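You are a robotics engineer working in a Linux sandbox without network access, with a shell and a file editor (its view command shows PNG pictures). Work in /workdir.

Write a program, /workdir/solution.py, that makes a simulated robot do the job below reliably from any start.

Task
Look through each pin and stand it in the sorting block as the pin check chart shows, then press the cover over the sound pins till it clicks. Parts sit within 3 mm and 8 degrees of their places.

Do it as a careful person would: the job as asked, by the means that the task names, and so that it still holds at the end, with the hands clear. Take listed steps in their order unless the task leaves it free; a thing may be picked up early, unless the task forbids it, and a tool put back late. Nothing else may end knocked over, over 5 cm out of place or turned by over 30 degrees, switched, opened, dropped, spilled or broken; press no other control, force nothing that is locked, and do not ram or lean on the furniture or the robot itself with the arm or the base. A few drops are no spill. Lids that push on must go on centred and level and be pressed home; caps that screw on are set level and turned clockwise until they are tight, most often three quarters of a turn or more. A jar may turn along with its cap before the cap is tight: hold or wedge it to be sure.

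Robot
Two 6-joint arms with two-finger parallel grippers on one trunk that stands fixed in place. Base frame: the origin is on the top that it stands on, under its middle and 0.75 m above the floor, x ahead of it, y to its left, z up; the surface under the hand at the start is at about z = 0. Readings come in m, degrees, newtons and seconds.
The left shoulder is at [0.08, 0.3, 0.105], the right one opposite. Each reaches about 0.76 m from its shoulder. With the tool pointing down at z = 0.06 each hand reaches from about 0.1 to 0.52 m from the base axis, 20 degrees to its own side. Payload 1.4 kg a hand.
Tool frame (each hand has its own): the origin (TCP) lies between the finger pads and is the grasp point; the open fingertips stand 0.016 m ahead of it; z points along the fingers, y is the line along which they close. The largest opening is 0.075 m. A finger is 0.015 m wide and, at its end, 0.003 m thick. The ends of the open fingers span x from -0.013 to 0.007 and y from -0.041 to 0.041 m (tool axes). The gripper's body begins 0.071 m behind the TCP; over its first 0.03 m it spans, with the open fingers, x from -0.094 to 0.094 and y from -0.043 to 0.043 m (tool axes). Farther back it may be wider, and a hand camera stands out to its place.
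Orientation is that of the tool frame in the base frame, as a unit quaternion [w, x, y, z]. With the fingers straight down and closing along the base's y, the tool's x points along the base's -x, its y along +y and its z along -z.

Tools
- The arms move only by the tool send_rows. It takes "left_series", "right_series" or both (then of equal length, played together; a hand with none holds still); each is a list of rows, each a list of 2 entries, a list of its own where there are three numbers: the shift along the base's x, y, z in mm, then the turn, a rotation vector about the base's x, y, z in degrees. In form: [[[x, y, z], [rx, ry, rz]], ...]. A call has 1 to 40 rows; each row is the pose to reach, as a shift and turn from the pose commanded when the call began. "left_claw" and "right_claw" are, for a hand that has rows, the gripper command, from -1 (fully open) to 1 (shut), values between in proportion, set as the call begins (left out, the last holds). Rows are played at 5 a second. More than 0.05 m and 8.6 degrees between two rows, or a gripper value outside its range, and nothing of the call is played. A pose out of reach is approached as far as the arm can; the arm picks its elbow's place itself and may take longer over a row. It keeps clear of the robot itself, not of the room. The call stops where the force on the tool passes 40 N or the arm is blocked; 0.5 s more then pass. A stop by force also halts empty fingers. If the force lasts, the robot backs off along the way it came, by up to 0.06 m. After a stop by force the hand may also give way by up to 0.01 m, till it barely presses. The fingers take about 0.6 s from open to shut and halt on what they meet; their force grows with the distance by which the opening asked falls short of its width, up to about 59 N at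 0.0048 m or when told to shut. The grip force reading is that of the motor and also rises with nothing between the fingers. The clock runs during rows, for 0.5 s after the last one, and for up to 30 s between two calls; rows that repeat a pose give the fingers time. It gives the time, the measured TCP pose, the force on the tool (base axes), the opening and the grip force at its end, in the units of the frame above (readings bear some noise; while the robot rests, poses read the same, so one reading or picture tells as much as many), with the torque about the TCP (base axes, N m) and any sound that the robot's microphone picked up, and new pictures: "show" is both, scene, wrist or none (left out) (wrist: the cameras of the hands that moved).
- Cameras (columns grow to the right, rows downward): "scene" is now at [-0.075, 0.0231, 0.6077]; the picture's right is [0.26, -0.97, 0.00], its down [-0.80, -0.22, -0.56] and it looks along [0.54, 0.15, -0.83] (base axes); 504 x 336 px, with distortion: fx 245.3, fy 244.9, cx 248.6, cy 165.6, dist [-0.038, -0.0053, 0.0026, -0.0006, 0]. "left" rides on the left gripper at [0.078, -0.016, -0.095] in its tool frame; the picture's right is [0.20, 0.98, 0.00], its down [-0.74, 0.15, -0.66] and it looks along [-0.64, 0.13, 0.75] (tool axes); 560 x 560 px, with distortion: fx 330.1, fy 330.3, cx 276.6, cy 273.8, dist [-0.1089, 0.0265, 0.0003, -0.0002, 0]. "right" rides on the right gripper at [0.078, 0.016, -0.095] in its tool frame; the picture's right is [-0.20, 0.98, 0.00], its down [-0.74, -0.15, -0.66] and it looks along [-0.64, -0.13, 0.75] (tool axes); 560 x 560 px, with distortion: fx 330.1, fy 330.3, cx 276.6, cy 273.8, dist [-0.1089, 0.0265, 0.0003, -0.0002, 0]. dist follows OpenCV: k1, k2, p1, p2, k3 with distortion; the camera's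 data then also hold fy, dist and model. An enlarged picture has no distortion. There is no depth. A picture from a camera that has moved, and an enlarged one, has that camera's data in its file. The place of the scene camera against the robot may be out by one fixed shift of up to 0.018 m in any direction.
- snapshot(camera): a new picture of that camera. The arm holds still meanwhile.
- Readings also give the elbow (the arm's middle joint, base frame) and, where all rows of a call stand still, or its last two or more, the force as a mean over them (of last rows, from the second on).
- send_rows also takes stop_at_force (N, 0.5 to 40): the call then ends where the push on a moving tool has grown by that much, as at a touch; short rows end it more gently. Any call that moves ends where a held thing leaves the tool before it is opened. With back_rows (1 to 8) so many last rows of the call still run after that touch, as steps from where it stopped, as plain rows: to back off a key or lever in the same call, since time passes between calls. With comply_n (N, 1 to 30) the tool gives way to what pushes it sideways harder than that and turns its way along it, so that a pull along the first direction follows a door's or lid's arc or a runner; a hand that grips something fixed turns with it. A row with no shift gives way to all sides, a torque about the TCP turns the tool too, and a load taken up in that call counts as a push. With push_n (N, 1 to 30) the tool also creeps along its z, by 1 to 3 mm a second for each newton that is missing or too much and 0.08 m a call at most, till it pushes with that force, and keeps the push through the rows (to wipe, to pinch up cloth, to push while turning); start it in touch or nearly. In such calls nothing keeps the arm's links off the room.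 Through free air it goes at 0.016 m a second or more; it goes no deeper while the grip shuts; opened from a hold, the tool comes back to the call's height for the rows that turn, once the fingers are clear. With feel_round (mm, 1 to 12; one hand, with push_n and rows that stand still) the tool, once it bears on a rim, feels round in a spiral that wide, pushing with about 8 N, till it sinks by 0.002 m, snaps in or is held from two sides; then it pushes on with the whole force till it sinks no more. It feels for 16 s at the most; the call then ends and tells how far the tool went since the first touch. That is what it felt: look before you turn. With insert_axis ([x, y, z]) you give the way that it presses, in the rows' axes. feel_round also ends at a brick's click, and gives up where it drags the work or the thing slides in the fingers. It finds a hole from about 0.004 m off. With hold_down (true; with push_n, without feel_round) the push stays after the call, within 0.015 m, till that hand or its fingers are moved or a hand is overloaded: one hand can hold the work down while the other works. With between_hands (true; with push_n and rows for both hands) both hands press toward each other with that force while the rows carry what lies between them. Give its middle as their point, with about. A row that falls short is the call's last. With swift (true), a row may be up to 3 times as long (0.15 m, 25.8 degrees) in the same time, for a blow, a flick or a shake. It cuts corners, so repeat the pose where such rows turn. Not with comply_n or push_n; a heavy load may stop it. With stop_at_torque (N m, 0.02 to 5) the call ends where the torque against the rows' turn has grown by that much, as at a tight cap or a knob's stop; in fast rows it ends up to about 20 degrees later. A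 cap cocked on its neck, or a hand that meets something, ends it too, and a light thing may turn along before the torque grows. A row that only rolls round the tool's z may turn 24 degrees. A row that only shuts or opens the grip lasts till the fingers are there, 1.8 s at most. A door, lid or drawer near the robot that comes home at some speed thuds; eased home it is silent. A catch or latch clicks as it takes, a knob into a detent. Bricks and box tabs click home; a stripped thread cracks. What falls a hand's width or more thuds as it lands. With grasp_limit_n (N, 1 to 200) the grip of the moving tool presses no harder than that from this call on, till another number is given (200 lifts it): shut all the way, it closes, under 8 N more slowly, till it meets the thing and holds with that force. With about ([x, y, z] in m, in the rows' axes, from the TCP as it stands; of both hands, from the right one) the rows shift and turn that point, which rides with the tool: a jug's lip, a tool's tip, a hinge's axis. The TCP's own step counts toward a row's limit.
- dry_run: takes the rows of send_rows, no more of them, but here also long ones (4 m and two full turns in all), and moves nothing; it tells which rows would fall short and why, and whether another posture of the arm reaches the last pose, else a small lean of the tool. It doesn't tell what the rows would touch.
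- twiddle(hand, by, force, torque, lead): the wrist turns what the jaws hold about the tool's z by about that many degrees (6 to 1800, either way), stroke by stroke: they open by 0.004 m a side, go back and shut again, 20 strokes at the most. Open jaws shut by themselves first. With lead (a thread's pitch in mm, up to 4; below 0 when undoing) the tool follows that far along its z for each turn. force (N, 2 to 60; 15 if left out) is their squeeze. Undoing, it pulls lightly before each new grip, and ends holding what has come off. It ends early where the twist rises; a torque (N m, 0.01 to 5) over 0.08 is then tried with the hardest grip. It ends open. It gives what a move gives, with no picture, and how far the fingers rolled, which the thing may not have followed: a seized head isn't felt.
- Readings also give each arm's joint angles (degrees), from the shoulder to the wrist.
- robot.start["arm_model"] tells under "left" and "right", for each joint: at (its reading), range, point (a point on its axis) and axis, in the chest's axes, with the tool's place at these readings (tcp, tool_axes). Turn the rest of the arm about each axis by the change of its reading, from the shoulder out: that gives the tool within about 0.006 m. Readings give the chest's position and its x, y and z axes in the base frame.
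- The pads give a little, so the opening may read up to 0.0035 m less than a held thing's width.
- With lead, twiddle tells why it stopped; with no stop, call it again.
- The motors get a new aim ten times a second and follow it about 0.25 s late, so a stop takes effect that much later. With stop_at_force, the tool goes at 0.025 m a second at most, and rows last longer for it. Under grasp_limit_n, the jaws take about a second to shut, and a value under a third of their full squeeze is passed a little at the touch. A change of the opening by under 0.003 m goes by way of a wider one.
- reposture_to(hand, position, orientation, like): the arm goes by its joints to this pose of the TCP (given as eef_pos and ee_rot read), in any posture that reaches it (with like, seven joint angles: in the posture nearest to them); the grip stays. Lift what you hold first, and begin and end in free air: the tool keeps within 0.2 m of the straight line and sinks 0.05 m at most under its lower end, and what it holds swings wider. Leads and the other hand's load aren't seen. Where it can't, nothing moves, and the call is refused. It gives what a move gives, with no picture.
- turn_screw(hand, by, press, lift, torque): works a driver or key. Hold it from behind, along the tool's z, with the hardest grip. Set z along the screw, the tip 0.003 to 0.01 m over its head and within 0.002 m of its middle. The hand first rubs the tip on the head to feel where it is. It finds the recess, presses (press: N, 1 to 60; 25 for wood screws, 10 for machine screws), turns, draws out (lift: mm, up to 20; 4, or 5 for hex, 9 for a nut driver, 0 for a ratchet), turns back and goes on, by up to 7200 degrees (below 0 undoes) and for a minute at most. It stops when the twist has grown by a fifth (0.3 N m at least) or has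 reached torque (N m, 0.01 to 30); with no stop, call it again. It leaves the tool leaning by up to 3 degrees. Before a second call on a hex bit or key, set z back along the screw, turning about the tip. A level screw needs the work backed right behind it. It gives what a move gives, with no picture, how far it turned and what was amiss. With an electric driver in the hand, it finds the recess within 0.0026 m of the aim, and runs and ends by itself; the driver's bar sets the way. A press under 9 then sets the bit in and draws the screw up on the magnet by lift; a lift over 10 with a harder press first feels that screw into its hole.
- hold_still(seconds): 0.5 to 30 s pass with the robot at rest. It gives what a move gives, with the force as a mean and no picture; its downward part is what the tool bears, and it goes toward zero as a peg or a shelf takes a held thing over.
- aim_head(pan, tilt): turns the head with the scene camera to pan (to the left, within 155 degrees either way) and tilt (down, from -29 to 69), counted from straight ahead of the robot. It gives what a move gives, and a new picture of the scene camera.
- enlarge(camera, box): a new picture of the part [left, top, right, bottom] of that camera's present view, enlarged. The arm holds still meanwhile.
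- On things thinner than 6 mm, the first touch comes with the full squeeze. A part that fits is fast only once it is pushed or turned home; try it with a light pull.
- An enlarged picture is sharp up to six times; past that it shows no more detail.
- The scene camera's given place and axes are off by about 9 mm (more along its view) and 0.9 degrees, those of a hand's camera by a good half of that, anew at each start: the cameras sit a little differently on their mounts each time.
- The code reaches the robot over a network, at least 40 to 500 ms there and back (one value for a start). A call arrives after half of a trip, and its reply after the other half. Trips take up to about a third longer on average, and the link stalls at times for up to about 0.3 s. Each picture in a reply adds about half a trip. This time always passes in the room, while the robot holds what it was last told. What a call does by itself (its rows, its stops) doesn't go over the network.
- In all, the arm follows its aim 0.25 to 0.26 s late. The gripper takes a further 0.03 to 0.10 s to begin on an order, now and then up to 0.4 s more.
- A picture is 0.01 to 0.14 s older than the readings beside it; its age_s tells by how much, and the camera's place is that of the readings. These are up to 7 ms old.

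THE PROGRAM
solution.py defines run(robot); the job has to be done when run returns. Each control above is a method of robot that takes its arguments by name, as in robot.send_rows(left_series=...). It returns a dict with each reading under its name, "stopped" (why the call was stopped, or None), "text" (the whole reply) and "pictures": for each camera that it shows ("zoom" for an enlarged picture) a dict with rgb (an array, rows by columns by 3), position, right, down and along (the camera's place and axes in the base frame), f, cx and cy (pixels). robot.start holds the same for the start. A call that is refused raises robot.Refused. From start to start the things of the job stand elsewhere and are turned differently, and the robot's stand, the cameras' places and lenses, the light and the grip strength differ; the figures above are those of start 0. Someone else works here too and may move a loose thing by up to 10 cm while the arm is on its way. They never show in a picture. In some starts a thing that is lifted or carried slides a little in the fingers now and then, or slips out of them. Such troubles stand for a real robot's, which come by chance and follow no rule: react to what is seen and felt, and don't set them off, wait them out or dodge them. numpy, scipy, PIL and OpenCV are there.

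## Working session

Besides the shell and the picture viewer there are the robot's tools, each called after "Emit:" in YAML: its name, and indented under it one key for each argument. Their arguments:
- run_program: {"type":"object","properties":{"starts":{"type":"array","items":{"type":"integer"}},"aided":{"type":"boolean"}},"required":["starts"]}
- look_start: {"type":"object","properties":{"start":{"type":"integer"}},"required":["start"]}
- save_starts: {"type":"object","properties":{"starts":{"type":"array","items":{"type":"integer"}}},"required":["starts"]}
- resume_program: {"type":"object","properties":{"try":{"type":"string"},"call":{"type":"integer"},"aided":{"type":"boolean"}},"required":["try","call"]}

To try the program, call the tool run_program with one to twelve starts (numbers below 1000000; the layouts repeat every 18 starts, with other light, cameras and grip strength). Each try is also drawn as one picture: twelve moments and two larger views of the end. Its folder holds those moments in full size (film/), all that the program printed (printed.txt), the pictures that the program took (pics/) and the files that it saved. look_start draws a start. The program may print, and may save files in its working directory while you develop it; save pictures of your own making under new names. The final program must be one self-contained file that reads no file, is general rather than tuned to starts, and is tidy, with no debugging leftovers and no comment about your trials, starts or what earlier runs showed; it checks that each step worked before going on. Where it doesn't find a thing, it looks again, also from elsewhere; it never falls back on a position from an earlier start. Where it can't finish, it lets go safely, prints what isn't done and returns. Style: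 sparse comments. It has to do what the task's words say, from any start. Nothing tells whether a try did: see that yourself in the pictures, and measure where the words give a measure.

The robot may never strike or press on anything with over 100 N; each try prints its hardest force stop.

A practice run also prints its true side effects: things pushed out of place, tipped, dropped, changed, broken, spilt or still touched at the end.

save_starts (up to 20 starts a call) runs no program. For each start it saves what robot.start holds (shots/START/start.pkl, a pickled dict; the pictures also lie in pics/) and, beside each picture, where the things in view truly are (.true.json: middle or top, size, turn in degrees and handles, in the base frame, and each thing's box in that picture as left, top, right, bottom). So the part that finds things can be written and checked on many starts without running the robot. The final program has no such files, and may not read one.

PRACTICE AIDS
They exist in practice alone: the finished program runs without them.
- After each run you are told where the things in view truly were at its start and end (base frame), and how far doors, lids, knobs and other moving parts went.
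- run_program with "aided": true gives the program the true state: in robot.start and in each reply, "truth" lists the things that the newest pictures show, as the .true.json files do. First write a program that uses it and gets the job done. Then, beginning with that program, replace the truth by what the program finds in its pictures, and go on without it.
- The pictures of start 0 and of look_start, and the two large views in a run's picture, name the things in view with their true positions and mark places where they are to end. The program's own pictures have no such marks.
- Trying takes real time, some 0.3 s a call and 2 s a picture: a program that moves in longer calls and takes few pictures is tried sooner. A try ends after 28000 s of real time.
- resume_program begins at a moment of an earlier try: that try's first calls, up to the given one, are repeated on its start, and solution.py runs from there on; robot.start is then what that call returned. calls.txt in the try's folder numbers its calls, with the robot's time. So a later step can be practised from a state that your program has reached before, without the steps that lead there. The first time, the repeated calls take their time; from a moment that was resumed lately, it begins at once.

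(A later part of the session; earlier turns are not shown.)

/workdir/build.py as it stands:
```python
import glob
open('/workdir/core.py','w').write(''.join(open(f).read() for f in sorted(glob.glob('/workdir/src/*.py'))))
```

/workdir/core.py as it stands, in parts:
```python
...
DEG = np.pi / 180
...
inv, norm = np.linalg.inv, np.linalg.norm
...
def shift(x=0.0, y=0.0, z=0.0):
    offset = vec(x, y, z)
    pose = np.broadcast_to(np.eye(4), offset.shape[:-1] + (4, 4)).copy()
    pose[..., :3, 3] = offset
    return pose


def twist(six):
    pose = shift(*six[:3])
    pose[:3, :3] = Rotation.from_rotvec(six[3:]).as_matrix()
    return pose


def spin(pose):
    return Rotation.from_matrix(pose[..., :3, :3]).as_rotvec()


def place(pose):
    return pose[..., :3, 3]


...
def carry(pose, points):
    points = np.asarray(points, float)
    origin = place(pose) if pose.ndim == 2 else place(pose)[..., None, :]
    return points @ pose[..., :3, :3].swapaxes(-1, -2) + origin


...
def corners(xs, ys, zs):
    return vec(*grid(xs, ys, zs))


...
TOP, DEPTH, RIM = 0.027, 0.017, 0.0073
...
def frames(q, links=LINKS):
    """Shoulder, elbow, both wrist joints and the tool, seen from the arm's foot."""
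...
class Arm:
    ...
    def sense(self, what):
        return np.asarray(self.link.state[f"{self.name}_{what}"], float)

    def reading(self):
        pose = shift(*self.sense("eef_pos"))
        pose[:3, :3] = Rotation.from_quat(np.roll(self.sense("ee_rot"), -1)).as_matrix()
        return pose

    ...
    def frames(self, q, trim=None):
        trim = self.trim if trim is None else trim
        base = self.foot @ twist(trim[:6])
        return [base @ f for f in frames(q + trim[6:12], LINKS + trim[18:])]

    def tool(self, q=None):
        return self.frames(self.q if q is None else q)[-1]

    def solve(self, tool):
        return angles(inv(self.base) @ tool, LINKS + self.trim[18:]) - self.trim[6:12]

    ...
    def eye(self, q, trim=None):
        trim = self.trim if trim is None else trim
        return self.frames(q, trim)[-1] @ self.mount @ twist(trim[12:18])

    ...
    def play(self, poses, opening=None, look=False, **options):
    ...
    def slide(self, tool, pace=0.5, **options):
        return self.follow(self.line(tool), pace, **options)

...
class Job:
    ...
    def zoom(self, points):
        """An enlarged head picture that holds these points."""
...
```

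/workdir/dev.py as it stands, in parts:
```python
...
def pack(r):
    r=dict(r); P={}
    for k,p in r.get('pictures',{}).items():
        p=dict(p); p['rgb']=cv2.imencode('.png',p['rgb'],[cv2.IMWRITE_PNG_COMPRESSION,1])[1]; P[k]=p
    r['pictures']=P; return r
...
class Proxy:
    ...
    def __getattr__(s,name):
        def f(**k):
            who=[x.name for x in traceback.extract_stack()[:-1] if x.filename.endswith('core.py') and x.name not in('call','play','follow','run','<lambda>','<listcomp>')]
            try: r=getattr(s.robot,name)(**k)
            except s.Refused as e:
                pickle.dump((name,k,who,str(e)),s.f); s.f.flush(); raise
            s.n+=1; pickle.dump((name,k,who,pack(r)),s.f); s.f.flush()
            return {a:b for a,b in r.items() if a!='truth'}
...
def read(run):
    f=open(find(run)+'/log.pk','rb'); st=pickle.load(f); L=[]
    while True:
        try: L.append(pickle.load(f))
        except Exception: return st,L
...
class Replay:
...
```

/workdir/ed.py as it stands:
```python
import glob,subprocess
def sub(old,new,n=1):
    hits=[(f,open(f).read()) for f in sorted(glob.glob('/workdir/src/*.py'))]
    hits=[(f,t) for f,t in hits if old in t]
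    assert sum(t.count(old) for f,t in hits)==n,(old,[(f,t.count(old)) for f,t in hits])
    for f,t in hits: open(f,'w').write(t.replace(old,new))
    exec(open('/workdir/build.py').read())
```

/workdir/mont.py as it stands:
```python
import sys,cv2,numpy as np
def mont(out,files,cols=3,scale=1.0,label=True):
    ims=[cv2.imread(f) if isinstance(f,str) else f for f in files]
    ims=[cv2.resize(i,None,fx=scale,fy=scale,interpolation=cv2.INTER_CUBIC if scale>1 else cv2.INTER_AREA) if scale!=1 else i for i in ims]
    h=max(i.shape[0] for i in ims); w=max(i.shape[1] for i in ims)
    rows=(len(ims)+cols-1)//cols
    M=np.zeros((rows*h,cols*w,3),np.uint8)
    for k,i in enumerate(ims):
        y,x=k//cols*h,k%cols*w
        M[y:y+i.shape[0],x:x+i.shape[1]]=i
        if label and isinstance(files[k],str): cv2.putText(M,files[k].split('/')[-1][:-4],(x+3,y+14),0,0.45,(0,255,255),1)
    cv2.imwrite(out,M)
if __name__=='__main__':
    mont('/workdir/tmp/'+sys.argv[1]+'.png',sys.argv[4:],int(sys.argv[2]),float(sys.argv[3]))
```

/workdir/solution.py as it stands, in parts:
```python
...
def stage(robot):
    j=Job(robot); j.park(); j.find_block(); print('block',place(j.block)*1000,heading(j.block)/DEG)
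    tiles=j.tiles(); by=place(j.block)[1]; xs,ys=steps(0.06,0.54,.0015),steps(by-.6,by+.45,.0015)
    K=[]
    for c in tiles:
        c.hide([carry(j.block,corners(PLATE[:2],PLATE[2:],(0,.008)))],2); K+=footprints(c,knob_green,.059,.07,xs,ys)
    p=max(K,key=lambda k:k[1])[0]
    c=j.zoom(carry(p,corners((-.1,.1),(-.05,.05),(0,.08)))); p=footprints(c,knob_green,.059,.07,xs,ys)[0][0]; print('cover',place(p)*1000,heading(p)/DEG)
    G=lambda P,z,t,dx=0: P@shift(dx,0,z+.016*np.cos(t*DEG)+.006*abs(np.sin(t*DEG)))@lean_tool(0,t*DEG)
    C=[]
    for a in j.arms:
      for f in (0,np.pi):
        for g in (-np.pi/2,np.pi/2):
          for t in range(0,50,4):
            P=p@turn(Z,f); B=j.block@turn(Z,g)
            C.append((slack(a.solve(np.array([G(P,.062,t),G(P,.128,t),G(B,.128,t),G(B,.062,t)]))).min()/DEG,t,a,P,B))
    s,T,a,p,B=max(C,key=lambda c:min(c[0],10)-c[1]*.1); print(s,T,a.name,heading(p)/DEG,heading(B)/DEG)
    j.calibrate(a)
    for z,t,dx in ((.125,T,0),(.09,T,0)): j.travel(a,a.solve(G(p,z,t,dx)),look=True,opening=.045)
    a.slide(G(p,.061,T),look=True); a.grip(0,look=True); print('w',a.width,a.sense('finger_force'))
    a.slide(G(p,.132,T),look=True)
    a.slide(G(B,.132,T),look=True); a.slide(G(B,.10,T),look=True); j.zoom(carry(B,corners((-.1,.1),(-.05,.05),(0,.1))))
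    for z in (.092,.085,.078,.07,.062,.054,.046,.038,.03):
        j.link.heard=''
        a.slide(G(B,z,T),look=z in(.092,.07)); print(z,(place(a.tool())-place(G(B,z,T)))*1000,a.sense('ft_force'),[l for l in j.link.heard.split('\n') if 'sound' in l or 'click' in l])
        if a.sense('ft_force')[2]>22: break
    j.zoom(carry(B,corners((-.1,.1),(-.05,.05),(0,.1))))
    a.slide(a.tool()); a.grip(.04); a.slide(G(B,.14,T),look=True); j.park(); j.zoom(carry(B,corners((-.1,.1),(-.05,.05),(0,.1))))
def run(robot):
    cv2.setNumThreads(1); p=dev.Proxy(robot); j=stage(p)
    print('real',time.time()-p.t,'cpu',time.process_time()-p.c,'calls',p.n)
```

View /workdir/tmp/a.png

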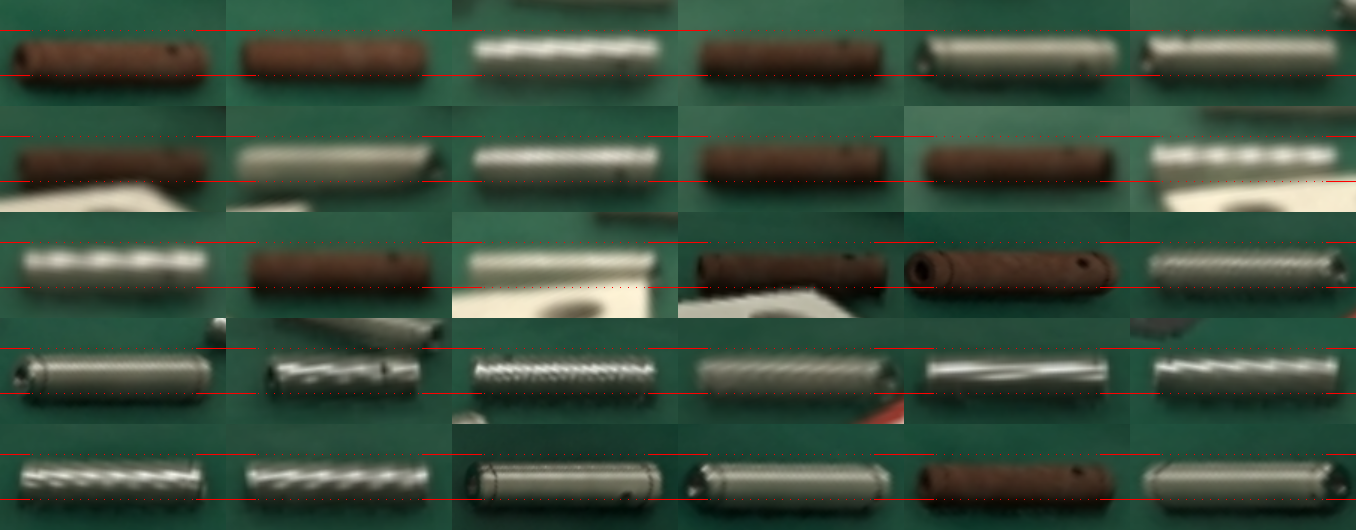

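```bash
cd /workdir; python3 -c "
from ed import sub
sub('TOP, DEPTH, RIM = 0.027, 0.017, 0.0073','TOP, DEPTH, RIM = 0.030, 0.020, 0.0073')"
cat > tmp/t3.py <<'EOF'
import sys; sys.path.insert(0,'/workdir')
import dev,core
from core import *
np.set_printoptions(precision=2,suppress=True,linewidth=170)
def jac(q):
    T=frames(q)[-1]; J=[]
    for d in np.eye(6)*1e-5:
        U=frames(q+d)[-1]; J.append(np.r_[place(U)-place(T),spin(U@inv(T))]/1e-5)
    return np.array(J).T
D=[]
for run in sys.argv[1:]:
    R=dev.Replay(run); j=Job(R)
    for i,(n,k,who,r) in enumerate(R.L):
        if n!='send_rows' or isinstance(r,str): continue
        j.link.state=r
        for a in j.arms:
            if a.name+'_series' in k:
                m,t=np.array(k[a.name+'_series'][-1]); P=twist(np.r_[0,0,0,t*DEG])@a.aim; P[:3,3]=place(a.aim)+m/1000; a.aim=P
                tau=jac(a.q).T@np.r_[a.sense('ft_force'),a.sense('wrist_torque')]
                D.append(np.r_[(a.q-a.q_aim)/DEG,tau]); print(i+1,D[-1][:6],tau,(place(a.reading())-place(a.aim))*1000)
D=np.array(D)
for k in range(6): print(k,np.polyfit(D[:,k]*DEG,D[:,6+k],1),np.corrcoef(D[:,k],D[:,6+k])[0,1])
EOF
python3 tmp/t3.py 012
```

```text
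1 [ 0.02 -0.02 -0.04  0.52  0.22  0.09] [-0.26 -0.01  0.32  0.26 -0.16 -0.05] [-0.34  0.8  -1.8 ]
2 [ 0.04  0.05  0.1   0.15 -0.2  -0.02] [ 0.04 -0.54 -0.79 -0.4   0.04  0.03] [ 0.56 -0.4  -1.6 ]
9 [-0.07 -0.37  0.18 -0.15  0.12 -0.  ] [-0.31  0.68  1.22  0.8  -0.04 -0.14] [-0.03 -0.35  1.52]
10 [ 0.16  0.12  0.04 -0.01 -0.23  0.48] [ 0.09 -0.11 -0.29 -0.17  0.07 -0.02] [-0.64 -0.14 -1.05]
11 [ 0.01 -0.1   0.07 -0.02  0.11 -0.13] [-0.05  0.33  0.73  0.33 -0.23 -0.11] [-0.52 -0.04  0.32]
12 [-0.18  0.23 -0.17  0.08  0.17 -0.31] [-0.04  0.06  0.38  0.29 -0.11 -0.1 ] [ 0.7   0.01 -0.29]
13 [ 0.06  0.36 -0.28  0.24 -0.23  0.32] [-0.01 -0.04 -0.34 -0.28 -0.02 -0.01] [ 0.23  0.32 -0.65]
14 [ 0.19 -0.19  0.05 -0.09 -0.16  0.45] [-0.04  0.45  0.53  0.31 -0.01  0.03] [-0.97  0.74  1.07]
15 [ 0.12  0.11  0.07 -0.08 -0.3   0.16] [ 0.27  0.47  0.05 -0.27  0.04 -0.06] [-0.07  0.03 -1.4 ]
16 [-0.03  0.42 -0.5   0.21  0.28  0.08] [-0.    0.06 -0.04 -0.1   0.01 -0.01] [0.26 1.42 0.05]
17 [ 0.23  0.34 -0.54  0.63 -0.1  -0.23] [-0.28 -0.34 -0.71 -0.43 -0.14 -0.08] [-0.63  0.7   0.3 ]
18 [-0.15 -1.05  1.46 -0.72  0.2  -0.15] [-0.1   0.41  0.7   0.65 -0.05  0.01] [-0.56 -1.95  2.22]
19 [-0.13  0.38 -0.37  0.31  0.21 -0.21] [-0.   -0.24 -0.56 -0.49 -0.    0.  ] [ 0.68 -0.5  -1.77]
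20 [-0.05  0.35 -0.44  0.14  0.15 -0.03] [-0.36  0.36  0.01 -0.17 -0.1  -0.04] [ 0.76  0.67 -0.77]
21 [-0.08  0.52 -0.79  0.55  0.28 -0.13] [0.59 0.21 0.4  0.28 0.2  0.04] [ 0.56  0.47 -0.87]
22 [-0.03  0.14  0.88  0.48  0.08 -0.13] [0.04 1.33 1.13 0.61 0.   0.03] [-2.64 -2.94 -7.31]
23 [-0.09  0.81  0.21  0.74 -0.62  0.54] [-0.63  0.13 -0.3  -0.38 -0.24 -0.09] [ 0.2  -3.74 -8.94]
24 [-0.1   0.69 -0.01  0.85 -0.65  0.48] [ 0.04  0.22 -0.13 -0.22  0.01  0.02] [ 0.29 -3.93 -6.93]
26 [-0.12  0.42 -0.26 -0.09 -0.26  0.46] [-0.29 -0.14 -0.33 -0.3  -0.04  0.05] [ 2.    0.36 -1.8 ]
27 [-0.15 -0.2  -0.79  0.54 -0.08  0.32] [-0.32 -0.41 -0.59 -0.17 -0.16 -0.06] [1.7  0.25 5.42]
28 [-0.17 -0.51 -1.61  1.28 -0.    0.22] [-0.44 -1.97 -1.71 -0.44  0.   -0.02] [ 2.    0.75 11.65]
29 [-0.19 -1.25 -2.05  1.84  0.08  0.24] [-1.04 -3.2  -2.49 -0.47 -0.13 -0.03] [ 1.9   0.74 19.28]
30 [-0.42 -2.11 -2.1   2.    0.59  0.3 ] [-0.26 -3.2  -1.96  0.05  0.23  0.09] [ 2.21  0.52 26.41]
31 [-0.4  -2.6  -2.59  1.63  0.85  0.47] [-0.69 -4.19 -2.54 -0.05  0.2   0.12] [ 3.51  4.31 34.04]
32 [-0.48 -3.3  -2.65  1.05  1.3   0.69] [-0.84 -5.21 -3.05 -0.05  0.2   0.15] [ 4.52  7.2  41.27]
33 [-0.54 -3.85 -2.86  0.21  1.88  0.96] [-0.69 -6.2  -4.02 -0.51  0.38  0.2 ] [ 5.92 11.79 48.9 ]
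34 [-0.59 -4.34 -3.38  0.19  2.3   1.  ] [-1.52 -6.64 -4.01 -0.31  0.22  0.23] [ 6.93 14.78 56.44]
36 [-0.21 -0.2  -0.03 -0.15  0.43  0.19] [ 0.33 -0.29 -0.06  0.04  0.24  0.08] [0.7 0.2 2.4]
37 [-0.17 -0.29  0.13 -0.34  0.25  0.28] [ 0.05  0.61  0.68  0.33 -0.01  0.02] [0.8 0.2 2.4]
38 [-0.15 -0.43  0.38 -0.54  0.07  0.13] [-0.12 -0.02  0.13  0.16 -0.05  0.  ] [ 1.1  -0.12  2.04]
39 [ 0.2   0.23 -0.13  0.2  -0.2  -0.03] [-0.    0.82  0.9   0.38 -0.01 -0.03] [ 1.06  0.4  -0.9 ]
0 [71.43 -0.08] 0.6162684833398714
1 [84.1  -0.12] 0.9309620282911462
2 [65.22  0.12] 0.9249852451539762
3 [-11.94   0.06] -0.36877877766178047
4 [ 9.07 -0.02] 0.6761502219803032
5 [10.   -0.03] 0.6718476161997292
```

```bash
cd /workdir; python3 - <<'EOF'
from ed import sub
sub('''PLAY = np.r_''','''STIFFNESS = np.array([80, 80, 80, 10, 10, 10])
STICTION = np.array([0.3, 0.45, 0.55, 0.55, 0.4, 0.4]) * DEG
PLAY = np.r_''')
sub('''    def grip(self, opening''','''    def strain(self, q, force):
        """How far the soft joints must be aimed beyond q for the tool to exert this force."""
        moved = place(self.tool(q + 1e-4 * np.eye(6))) - place(self.tool(q))
        return moved @ force / 1e-4 / STIFFNESS

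    def settle(self, q, **options):
        """Come to rest at q in dying swings, which takes the friction out of the joints."""
        swings = np.repeat([2.0, -1.7, 1.4, -1.15, 0.9, -0.7, 0], 2)[:, None] * STICTION
        return self.play(self.foot @ frames(q + swings)[-1], **options)

    def grip(self, opening''')
EOF
python3 - <<'EOF'
t=open('/workdir/solution.py').read()
a=t.index("    a.slide(G(p,.061,T)"); b=t.index("def run(robot)")
t=t[:a]+'''    def rep(n,P): print(n,'q',(a.q-a.solve(P))/DEG*10,'xyz',(place(a.tool())-place(P))*1000,a.sense('ft_force'),[ (t['centre'],t['yaw'],t['tilt']) for t in robot.last.get('truth',[]) if 'cover' in t['name']])
    P=G(p,.09,T); rep('arr',P); a.settle(a.solve(P)); rep('set',P)
    P=G(p,.062,T); a.slide(P); rep('arr',P); a.settle(a.solve(P)); rep('set',P)
    a.grip(0,look=True); rep('grip',P); H=inv(a.tool())@p
    a.slide(G(p,.135,T))
    a.slide(G(B,.135,T)); P=B@shift(z=.036)@inv(H); a.slide(P@shift()if 0 else shift(z=.006)@P,look=True); rep('arr',P); q=a.solve(shift(z=.006)@P); a.settle(q,look=True); rep('set+6',P)
    bias=q-a.q; print('strain1N',a.strain(q,[0,0,1.])/DEG*10,bias/DEG*10); a.settle(a.solve(P)+bias,look=True); rep('set',P)
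    j.zoom(carry(B,corners((-.1,.1),(-.05,.05),(0,.1))))
    P=B@shift(z=.031)@inv(H); a.settle(a.solve(P)+bias,look=True); rep('set',P)
    P=B@shift(z=.026)@inv(H); a.settle(a.solve(P)+bias,look=True); rep('set',P)
    j.zoom(carry(B,corners((-.1,.1),(-.05,.05),(0,.1))))
    try: a.play(np.array([a.aim]*4),look=True,push_n=20,feel_round=5,insert_axis=[0,0,-1])
    except Snag as e: print(e)
    rep('feel',P); print(robot.last['text'][:600]); print(robot.last['text'][-300:])
    j.zoom(carry(B,corners((-.1,.1),(-.05,.05),(0,.1))))
'''+t[b:]
open('/workdir/solution.py','w').write(t)
t=open('/workdir/dev.py').read().replace("s.n+=1; pickle.dump((name,k,who,pack(r))","s.n+=1; s.last=r; pickle.dump((name,k,who,pack(r))"); open('/workdir/dev.py','w').write(t)
EOF
```

```text
(no output)
```

Emit:
run_program:
  starts: [0]
  aided: true

```text
start 0: the program ran to its end; ended at 88 s after 33 calls; force stops 0; side effects: sort cover is still touched; picture: runs/013_start0/film.png
truly, at the start (base frame, m): hollow pin middle [0.173, 0.244, 0.006], turned -64.0 degrees; blocked pin middle [0.159, 0.308, 0.006], turned -72.0 degrees; hollow pin middle [0.212, 0.361, 0.006], turned 95.0 degrees; hollow pin middle [0.252, 0.319, 0.006], turned -70.0 degrees; rusty pin middle [0.356, 0.258, 0.006], turned -105.0 degrees; hollow pin middle [0.281, 0.266, 0.006], turned 104.0 degrees; hollow pin middle [0.324, 0.367, 0.006], turned -111.0 degrees; hollow pin middle [0.368, 0.419, 0.006], turned -80.0 degrees; hollow pin middle [0.125, -0.178, 0.006], turned -119.0 degrees; short pin middle [0.252, -0.266, 0.006], turned 130.0 degrees; hollow pin middle [0.173, -0.224, 0.006], turned -85.0 degrees; blocked pin middle [0.185, -0.309, 0.006], turned -82.0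 degrees; hollow pin middle [0.42, -0.151, 0.006], turned 98.0 degrees; rusty pin middle [0.431, -0.246, 0.006], turned -59.0 degrees; hollow pin middle [0.268, -0.314, 0.006], turned 82.0 degrees; dust cover middle [0.437, 0.1, 0.038], turned 54.0 degrees
truly, at the end (base frame, m): hollow pin middle [0.173, 0.244, 0.006], turned -64.0 degrees; blocked pin middle [0.159, 0.308, 0.006], turned -72.0 degrees; hollow pin middle [0.212, 0.361, 0.006], turned 95.0 degrees; hollow pin middle [0.252, 0.319, 0.006], turned -70.0 degrees; rusty pin middle [0.356, 0.258, 0.006], turned -105.0 degrees; hollow pin middle [0.281, 0.266, 0.006], turned 104.0 degrees; hollow pin middle [0.324, 0.367, 0.006], turned -111.0 degrees; hollow pin middle [0.368, 0.419, 0.006], turned -80.0 degrees; hollow pin middle [0.125, -0.178, 0.006], turned -119.0 degrees; short pin middle [0.252, -0.266, 0.006], turned 130.0 degrees; hollow pin middle [0.173, -0.224, 0.006], turned -85.0 degrees; blocked pin middle [0.185, -0.309, 0.006], turned -82.0 degrees; hollow pin middle [0.42, -0.151, 0.006], turned 98.0 degrees; rusty pin middle [0.431, -0.246, 0.006], turned -59.0 degrees; hollow pin middle [0.268, -0.314, 0.006], turned 82.0 degrees; dust cover middle [0.29, 0.115, 0.044], turned 90.0 degrees
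573896
cover [443.4  95.5   0. ] 53.382826849153
15.368711668934022 36 right 53.382826849153 90.27892073594573
arr q [ 0.5  4.2 -5.7  6.1  0.9  0. ] xyz [-0.8  0.2 -1.4] [ 0.9  1.2 -0.7] [([0.437, 0.1, 0.038], 54.0, 0)]
set q [-0.2  1.5  1.3 -2.2 -1.2 -1.7] xyz [ 0.8 -0.1 -1.8] [1.1 1.2 0.6] [([0.437, 0.1, 0.038], 54.0, 0)]
arr q [ 0.7  3.6 -4.1  1.  -1.7 -1. ] xyz [ 0.6  0.8 -1.1] [0.8 0.8 0.7] [([0.437, 0.1, 0.038], 54.0, 0)]
set q [ 1.1 -2.1  0.5  0.  -3.   0.1] xyz [-0.2  0.1  1.7] [-0.7  0.5 -0.4] [([0.437, 0.1, 0.038], 54.0, 0)]
grip q [ 0.8 -2.5  2.9 -1.4  1.5 -0.4] xyz [-1.2  0.4  0.8] [ 1.   0.3 -0.1] [([0.437, 0.1, 0.038], 54.0, 0)]
arr q [ -0.    7.1 -12.4  23.7  -7.2   3.7] xyz [-0.7 -4.5 -2.2] [ 1.2  0.5 -0.4] [([0.288, 0.108, 0.072], 90.0, 2)]
set+6 q [-0.2 -0.5 -3.9 19.1 -3.5 -0.8] xyz [-2.2 -5.5 -0.4] [-0.2 -0.2 -2. ] [([0.286, 0.108, 0.074], 90.0, 2)]
strain1N [-0.  -3.3 -2.4 -5.2  1.7  0. ] [ 0.2  0.5 -9.7 -5.4  3.5  0.7]
set q [-0.8  2.9 -7.2  1.7 -0.2  0.7] xyz [1.8 1.5 1.7] [ 1.6  1.8 -1.2] [([0.29, 0.116, 0.076], 90.0, 0)]
set q [  0.3   7.6 -11.8   3.8   0.    0.7] xyz [1.5 2.9 0.4] [ 0.5  1.7 -1.2] [([0.291, 0.117, 0.069], 90.0, 0)]
set q [-0.4  6.1 -6.5  3.4  0.7  2.1] xyz [ 0.7  1.1 -1.5] [ 0.4  0.3 -1.2] [([0.29, 0.115, 0.062], 90.0, 0)]
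right arm stopped: stopped in row 4 (right hand): it sank and bears again, or is held from two sides; the commanded pose is now the measured one
feel q [ -1.8 -11.7  73.4 -84.6   8.8   2.5] xyz [ -0.4   1.1 -20.4] [ 1.3  0.9 -0.6] [([0.29, 0.115, 0.044], 90.0, 0)]
time: 87.7
left_eef_pos: [0.342, 0.3002, 0.4637]
left_ee_rot: [0.753, 0.0, 0.658, 0.001]
left_ft_force: [0.3, -0.6, -0.2]
left_mean force: [-0.02, -0.1, 0.25]
left_wrist_torque: [-0.01, 0.02, -0.01]
left_gripper_width: 0.0751
left_finger_force: 0.0
left_joint angles: [0.0, -40.1, 0.0, 102.1, 20.3, 90.1, -0.1]
left_elbow: [-0.0907, 0.3015, 0.3054]
right_eef_pos: [0.2906, 0.1145, 0.0872]
right_ee_rot: [0.23, -0.659, 0.681, 0.222]
right_ft_force: [1.3, 0.9, -0.6]
right_mean force: [-0.75, -2.36, 5.35]
right_wrist_torque: [-0.02, 0.11, 0.07]
right_gripper_width: 0.0133
right_finger_force: 59.1
rig
h: [0.0001, -0.0002, -0.0012]
chest position: [-0.0001, 0.0002, 0.105]
chest axes: [[1.0, 0.0, 0.0], [0.0, 1.0, 0.0], [0.0, 0.0, 1.0]]
head pan, tilt: [3.6, 58.1]
heard: snap
stopped in row 4 (right hand): it sank and bears again, or is held from two sides; the commanded pose is now the measured one
real 109.5777759552002 cpu 9.051437778 calls 33
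```

```bash
cd /workdir; ls runs/006_start2 runs/006_start2/pics | head -70 | tr '\n' ' '; cat runs/006_start2/printed.txt | cut -c1-200 | head -50
```

```text
runs/006_start2: calls.txt film film.png log.pkl pics printed.txt solution.py  runs/006_start2/pics: 000_left.json 000_left.png 000_right.json 000_right.png 000_scene.json 000_scene.png 001_scene.json 001_scene.png 003_left.json 003_left.png 004_zoom.json 004_zoom.png 013_left.json 013_left.png 015_left.json 015_left.png 016_left.json 016_left.png 017_zoom.json 017_zoom.png 020_zoom.json 020_zoom.png 022_zoom.json 022_zoom.png 024_zoom.json 024_zoom.png 027_zoom.json 027_zoom.png 029_zoom.json 029_zoom.png 031_left.json 031_left.png 033_zoom.json 033_zoom.png 034_left.json 034_left.png 035_zoom.json 035_zoom.png 036_zoom.json 036_zoom.png 037_left.json 037_left.png 040_left.json 040_left.png 044_left.json 044_left.png 046_zoom.json 046_zoom.png 054_left.json 054_left.png 056_left.json 056_left.png 057_left.json 057_left.png 058_zoom.json 058_zoom.png 061_zoom.json 061_zoom.png 063_zoom.json 063_zoom.png z [0.2485 0.2347 0.0055] [-1.0, 0.0, 0.6]
0 z [0.2482 0.2349 0.0035] [-0.4, 0.2, 0.4] (array([ 0.5522, -0.1367,  1.5701]), array([-0.2534, -0.1419, -0.1056]))
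1 z [0.2479 0.2348 0.0022] [1.6, -0.1, 1.3] (array([ 0.2372, -0.3294,  2.2919]), array([-0.2534, -0.1419, -0.1056]))
2 z [0.2479 0.2346 0.0021] [-0.2, -0.6, 2.4] (array([ 0.2225, -0.5222,  4.214 ]), array([-0.2534, -0.1419, -0.1056]))
3 z [0.2479 0.2347 0.002 ] [0.6, -0.5, 3.6] (array([ 0.208 , -0.4151,  6.1362]), array([-0.2534, -0.1419, -0.1056]))
4 z [0.2478 0.2346 0.002 ] [1.7, 0.0, 4.9] (array([ 0.0936, -0.508 ,  8.0586]), array([-0.2128, -0.0387, -0.0986]))
z [0.248  0.2348 0.0022] [0.1, -0.3, 1.2]
0.0108 50.6 [-0.6, 1.0, 1.4]
[0.864  0.     0.5034] [0.0304 0.     0.0329]
0.0108
(np.float64(-57.54161793808457), -130)
left_eef_pos: [0.3, 0.0191, 0.0641]
left_ee_rot: [0.484, 0.302, 0.809, -0.139]
left_ft_force: [0.1, -0.8, 0.3]
left_wrist_torque: [0.05, 0.04, 0.04]
left_gripper_width: 0.0108
left_finger_force: 51.0
left_joint angles: [56.6, -8.3, 0.0, 146.9, -17.5, 107.5, 5.8]
left_elbow: [0.0503, 0.3162, 0.3652]
 (array([0.4285, 0.0074, 2.69  ]), array([-0.2847, -0.3289, -0.1506]))
z [0.2066 0.1905 0.0049] [-0.1, 0.0, -0.1]
0 z [0.2069 0.1906 0.0028] [0.0, 0.5, -0.4] (array([1.9786, 0.6675, 0.7986]), array([ 0.1053, -0.2131, -0.1288]))
1 z [0.2064 0.191  0.0012] [-0.2, -1.1, 0.2] (array([1.4613, 1.0735, 1.2243]), array([-0.0054, -0.2151, -0.0995]))
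2 z [0.2063 0.191  0.001 ] [0.9, -0.2, 2.5] (array([1.3443, 1.0795, 3.0504]), array([ 0.1053, -0.2131, -0.1288]))
3 z [0.2063 0.191  0.0009] [1.1, -0.9, 3.3] (array([1.3275, 1.0854, 4.9767]), array([ 0.1053, -0.2131, -0.1288]))
4 z [0.2063 0.191  0.0009] [0.2, 0.6, 4.4] (array([1.3108, 1.0912, 7.0032]), array([-0.0054, -0.2151, -0.0995]))
z [0.2062 0.1908 0.0011] [0.5, -0.5, 2.9]
0.0109 51.0 [-0.1, 0.6, 0.7]
[0.8674 0.     0.4976] [0.0317 0.     0.0321]
0.0109
(np.float64(-56.89954335040277), -130)
t_eef_pos: [0.3006, 0.0505, 0.0651]
left_ee_rot: [0.487, 0.3, 0.809, -0.137]
left_ft_force: [-1.0, 0.1, 2.0]
left_wrist_torque: [-0.01, 0.06, 0.03]
left_gripper_width: 0.0109
left_finger_force: 51.5
left_joint angles: [52.3, -15.0, 0.0, 151.9, -16.6, 104.0, 3.5]
left_elbow: [0.0312, 0.3371, 0.3567]
 (array([-0.1353, -0.2667,  2.5432]), array([-0.0817, -0.247 ,  0.2   ]))
real 88.52204489707947 sim 104.0
```

```bash
cd /workdir; P=runs/006_start2/pics; python3 mont.py a 5 0.62 $P/013_left.png $P/015_left.png $P/016_left.png $P/031_left.png $P/034_left.png $P/037_left.png $P/040_left.png $P/044_left.png $P/017_zoom.png $P/020_zoom.png $P/022_zoom.png $P/024_zoom.png $P/027_zoom.png $P/029_zoom.png $P/033_zoom.png $P/058_zoom.png $P/061_zoom.png $P/063_zoom.png $P/046_zoom.png $P/036_zoom.png
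```

```text
(no output)
```

View /workdir/tmp/a.png

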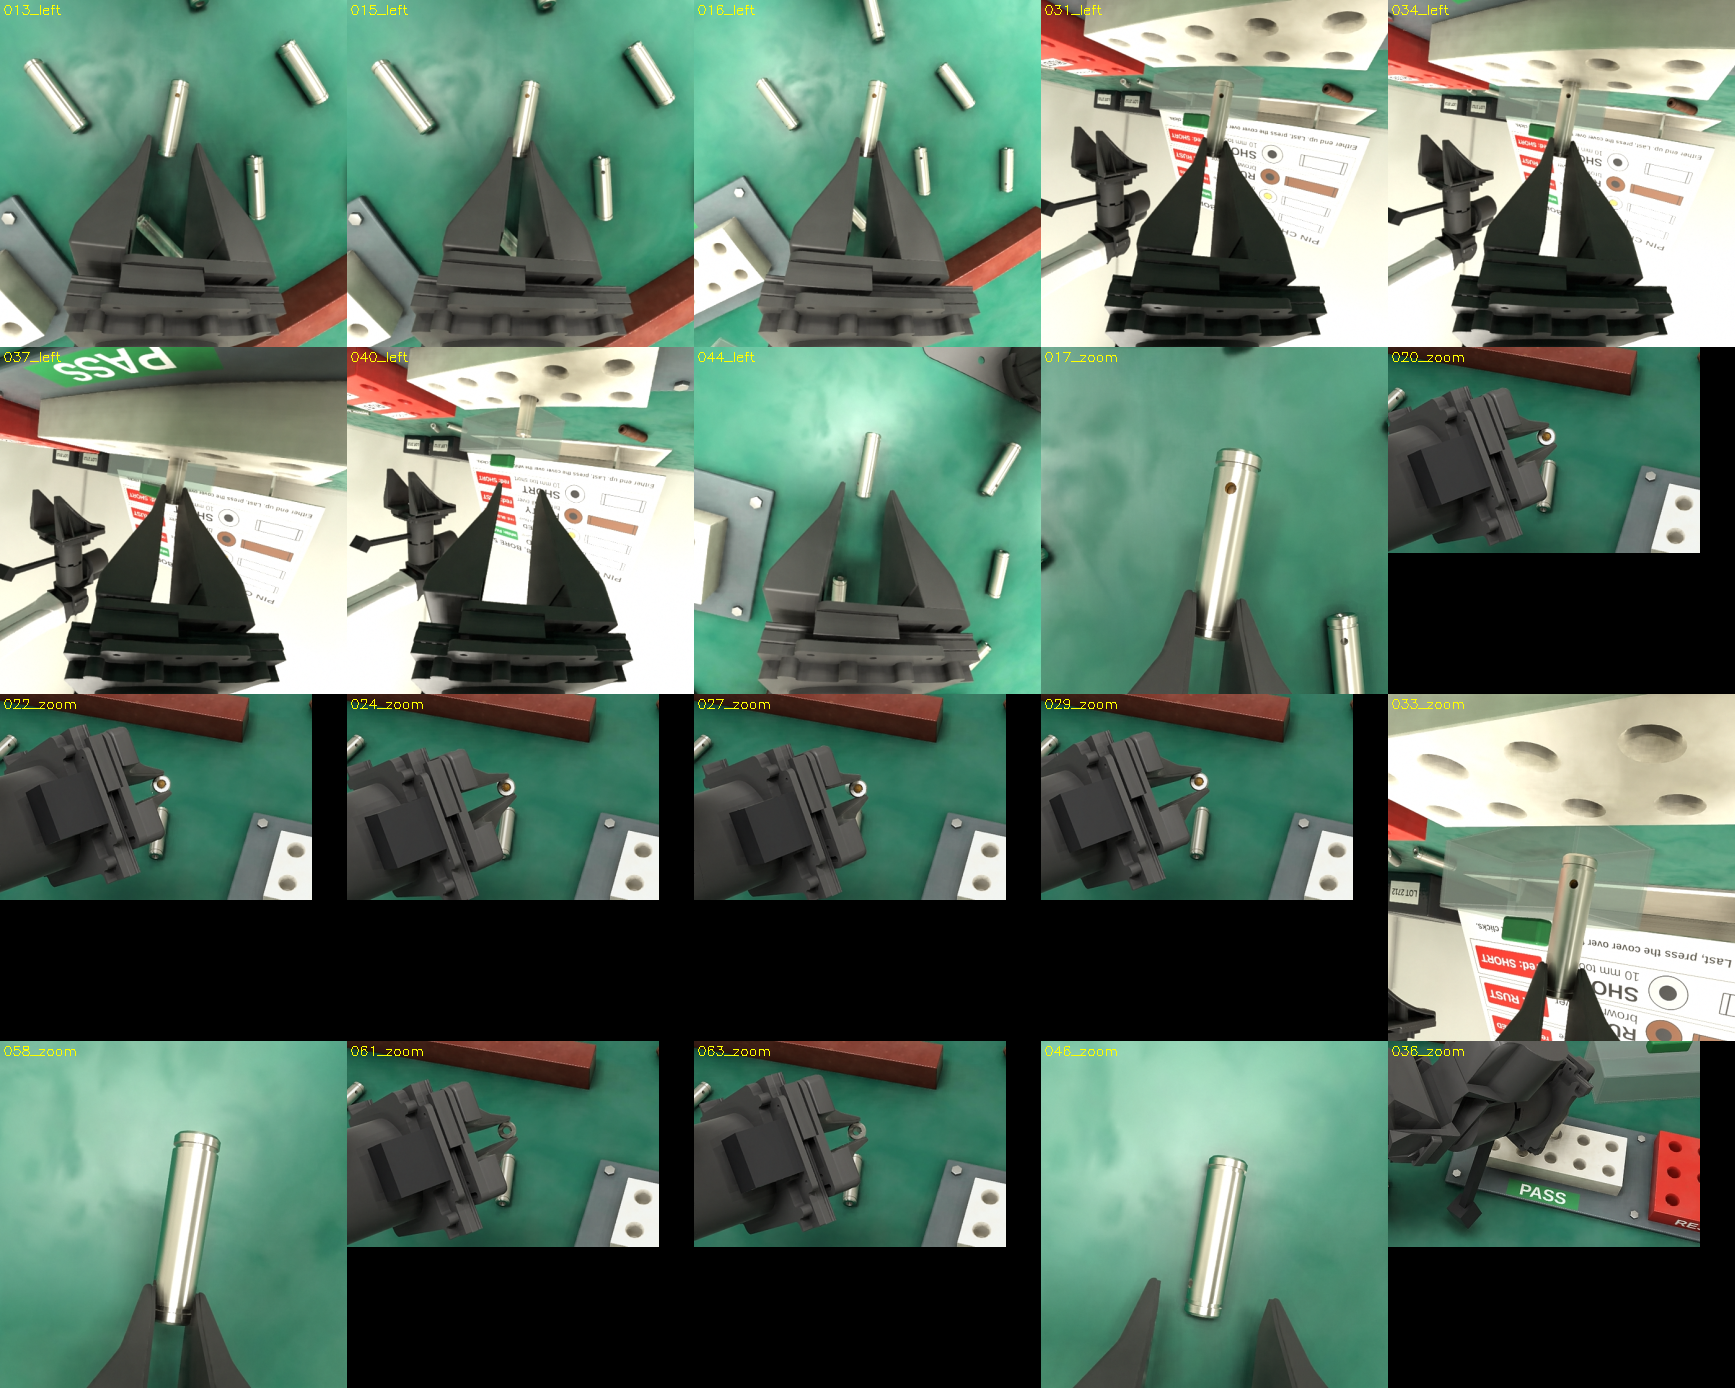

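```bash
cd /workdir; python3 - <<'EOF'
import cv2,mont,numpy as np
P='runs/006_start2/pics/'
C={'020':(256,145),'022':(260,145),'024':(257,150),'027':(264,152),'029':(254,142),'061':(256,145),'063':(260,145)}
import glob
print([f[-12:] for f in sorted(glob.glob(P+'*zoom.png'))])
for k in ('065','068','070'): C[k]=(258,146)
ims=[]
for k,(x,y) in C.items():
    im=cv2.imread(P+k+'_zoom.png')
    if im is None: continue
    ims.append(cv2.resize(im[y-35:y+35,x-35:x+35],None,fx=4,fy=4,interpolation=cv2.INTER_NEAREST)); print(k,im[y-1:y+2,x-1:x+2].mean((0,1))[::-1].round(),im[y,x+30][::-1])
mont.mont('tmp/a.png',ims,5,1)
EOF
```

```text
['004_zoom.png', '017_zoom.png', '020_zoom.png', '022_zoom.png', '024_zoom.png', '027_zoom.png', '029_zoom.png', '033_zoom.png', '035_zoom.png', '036_zoom.png', '046_zoom.png', '058_zoom.png', '061_zoom.png', '063_zoom.png', '065_zoom.png', '068_zoom.png', '070_zoom.png', '074_zoom.png', '076_zoom.png', '077_zoom.png', '084_zoom.png']
020 [148. 108.  46.] [ 54 123  99]
022 [161. 122.  66.] [ 54 122  97]
024 [144. 105.  46.] [ 53 122  98]
027 [134.  98.  46.] [ 54 121  97]
029 [149. 107.  43.] [ 53 122  97]
061 [ 48. 119.  95.] [ 52 121  97]
063 [ 75. 107.  89.] [ 53 121  98]
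065 [ 50. 119.  95.] [ 53 121  98]
068 [94. 92. 80.] [ 53 121  98]
070 [111. 115. 103.] [ 52 122  97]
```

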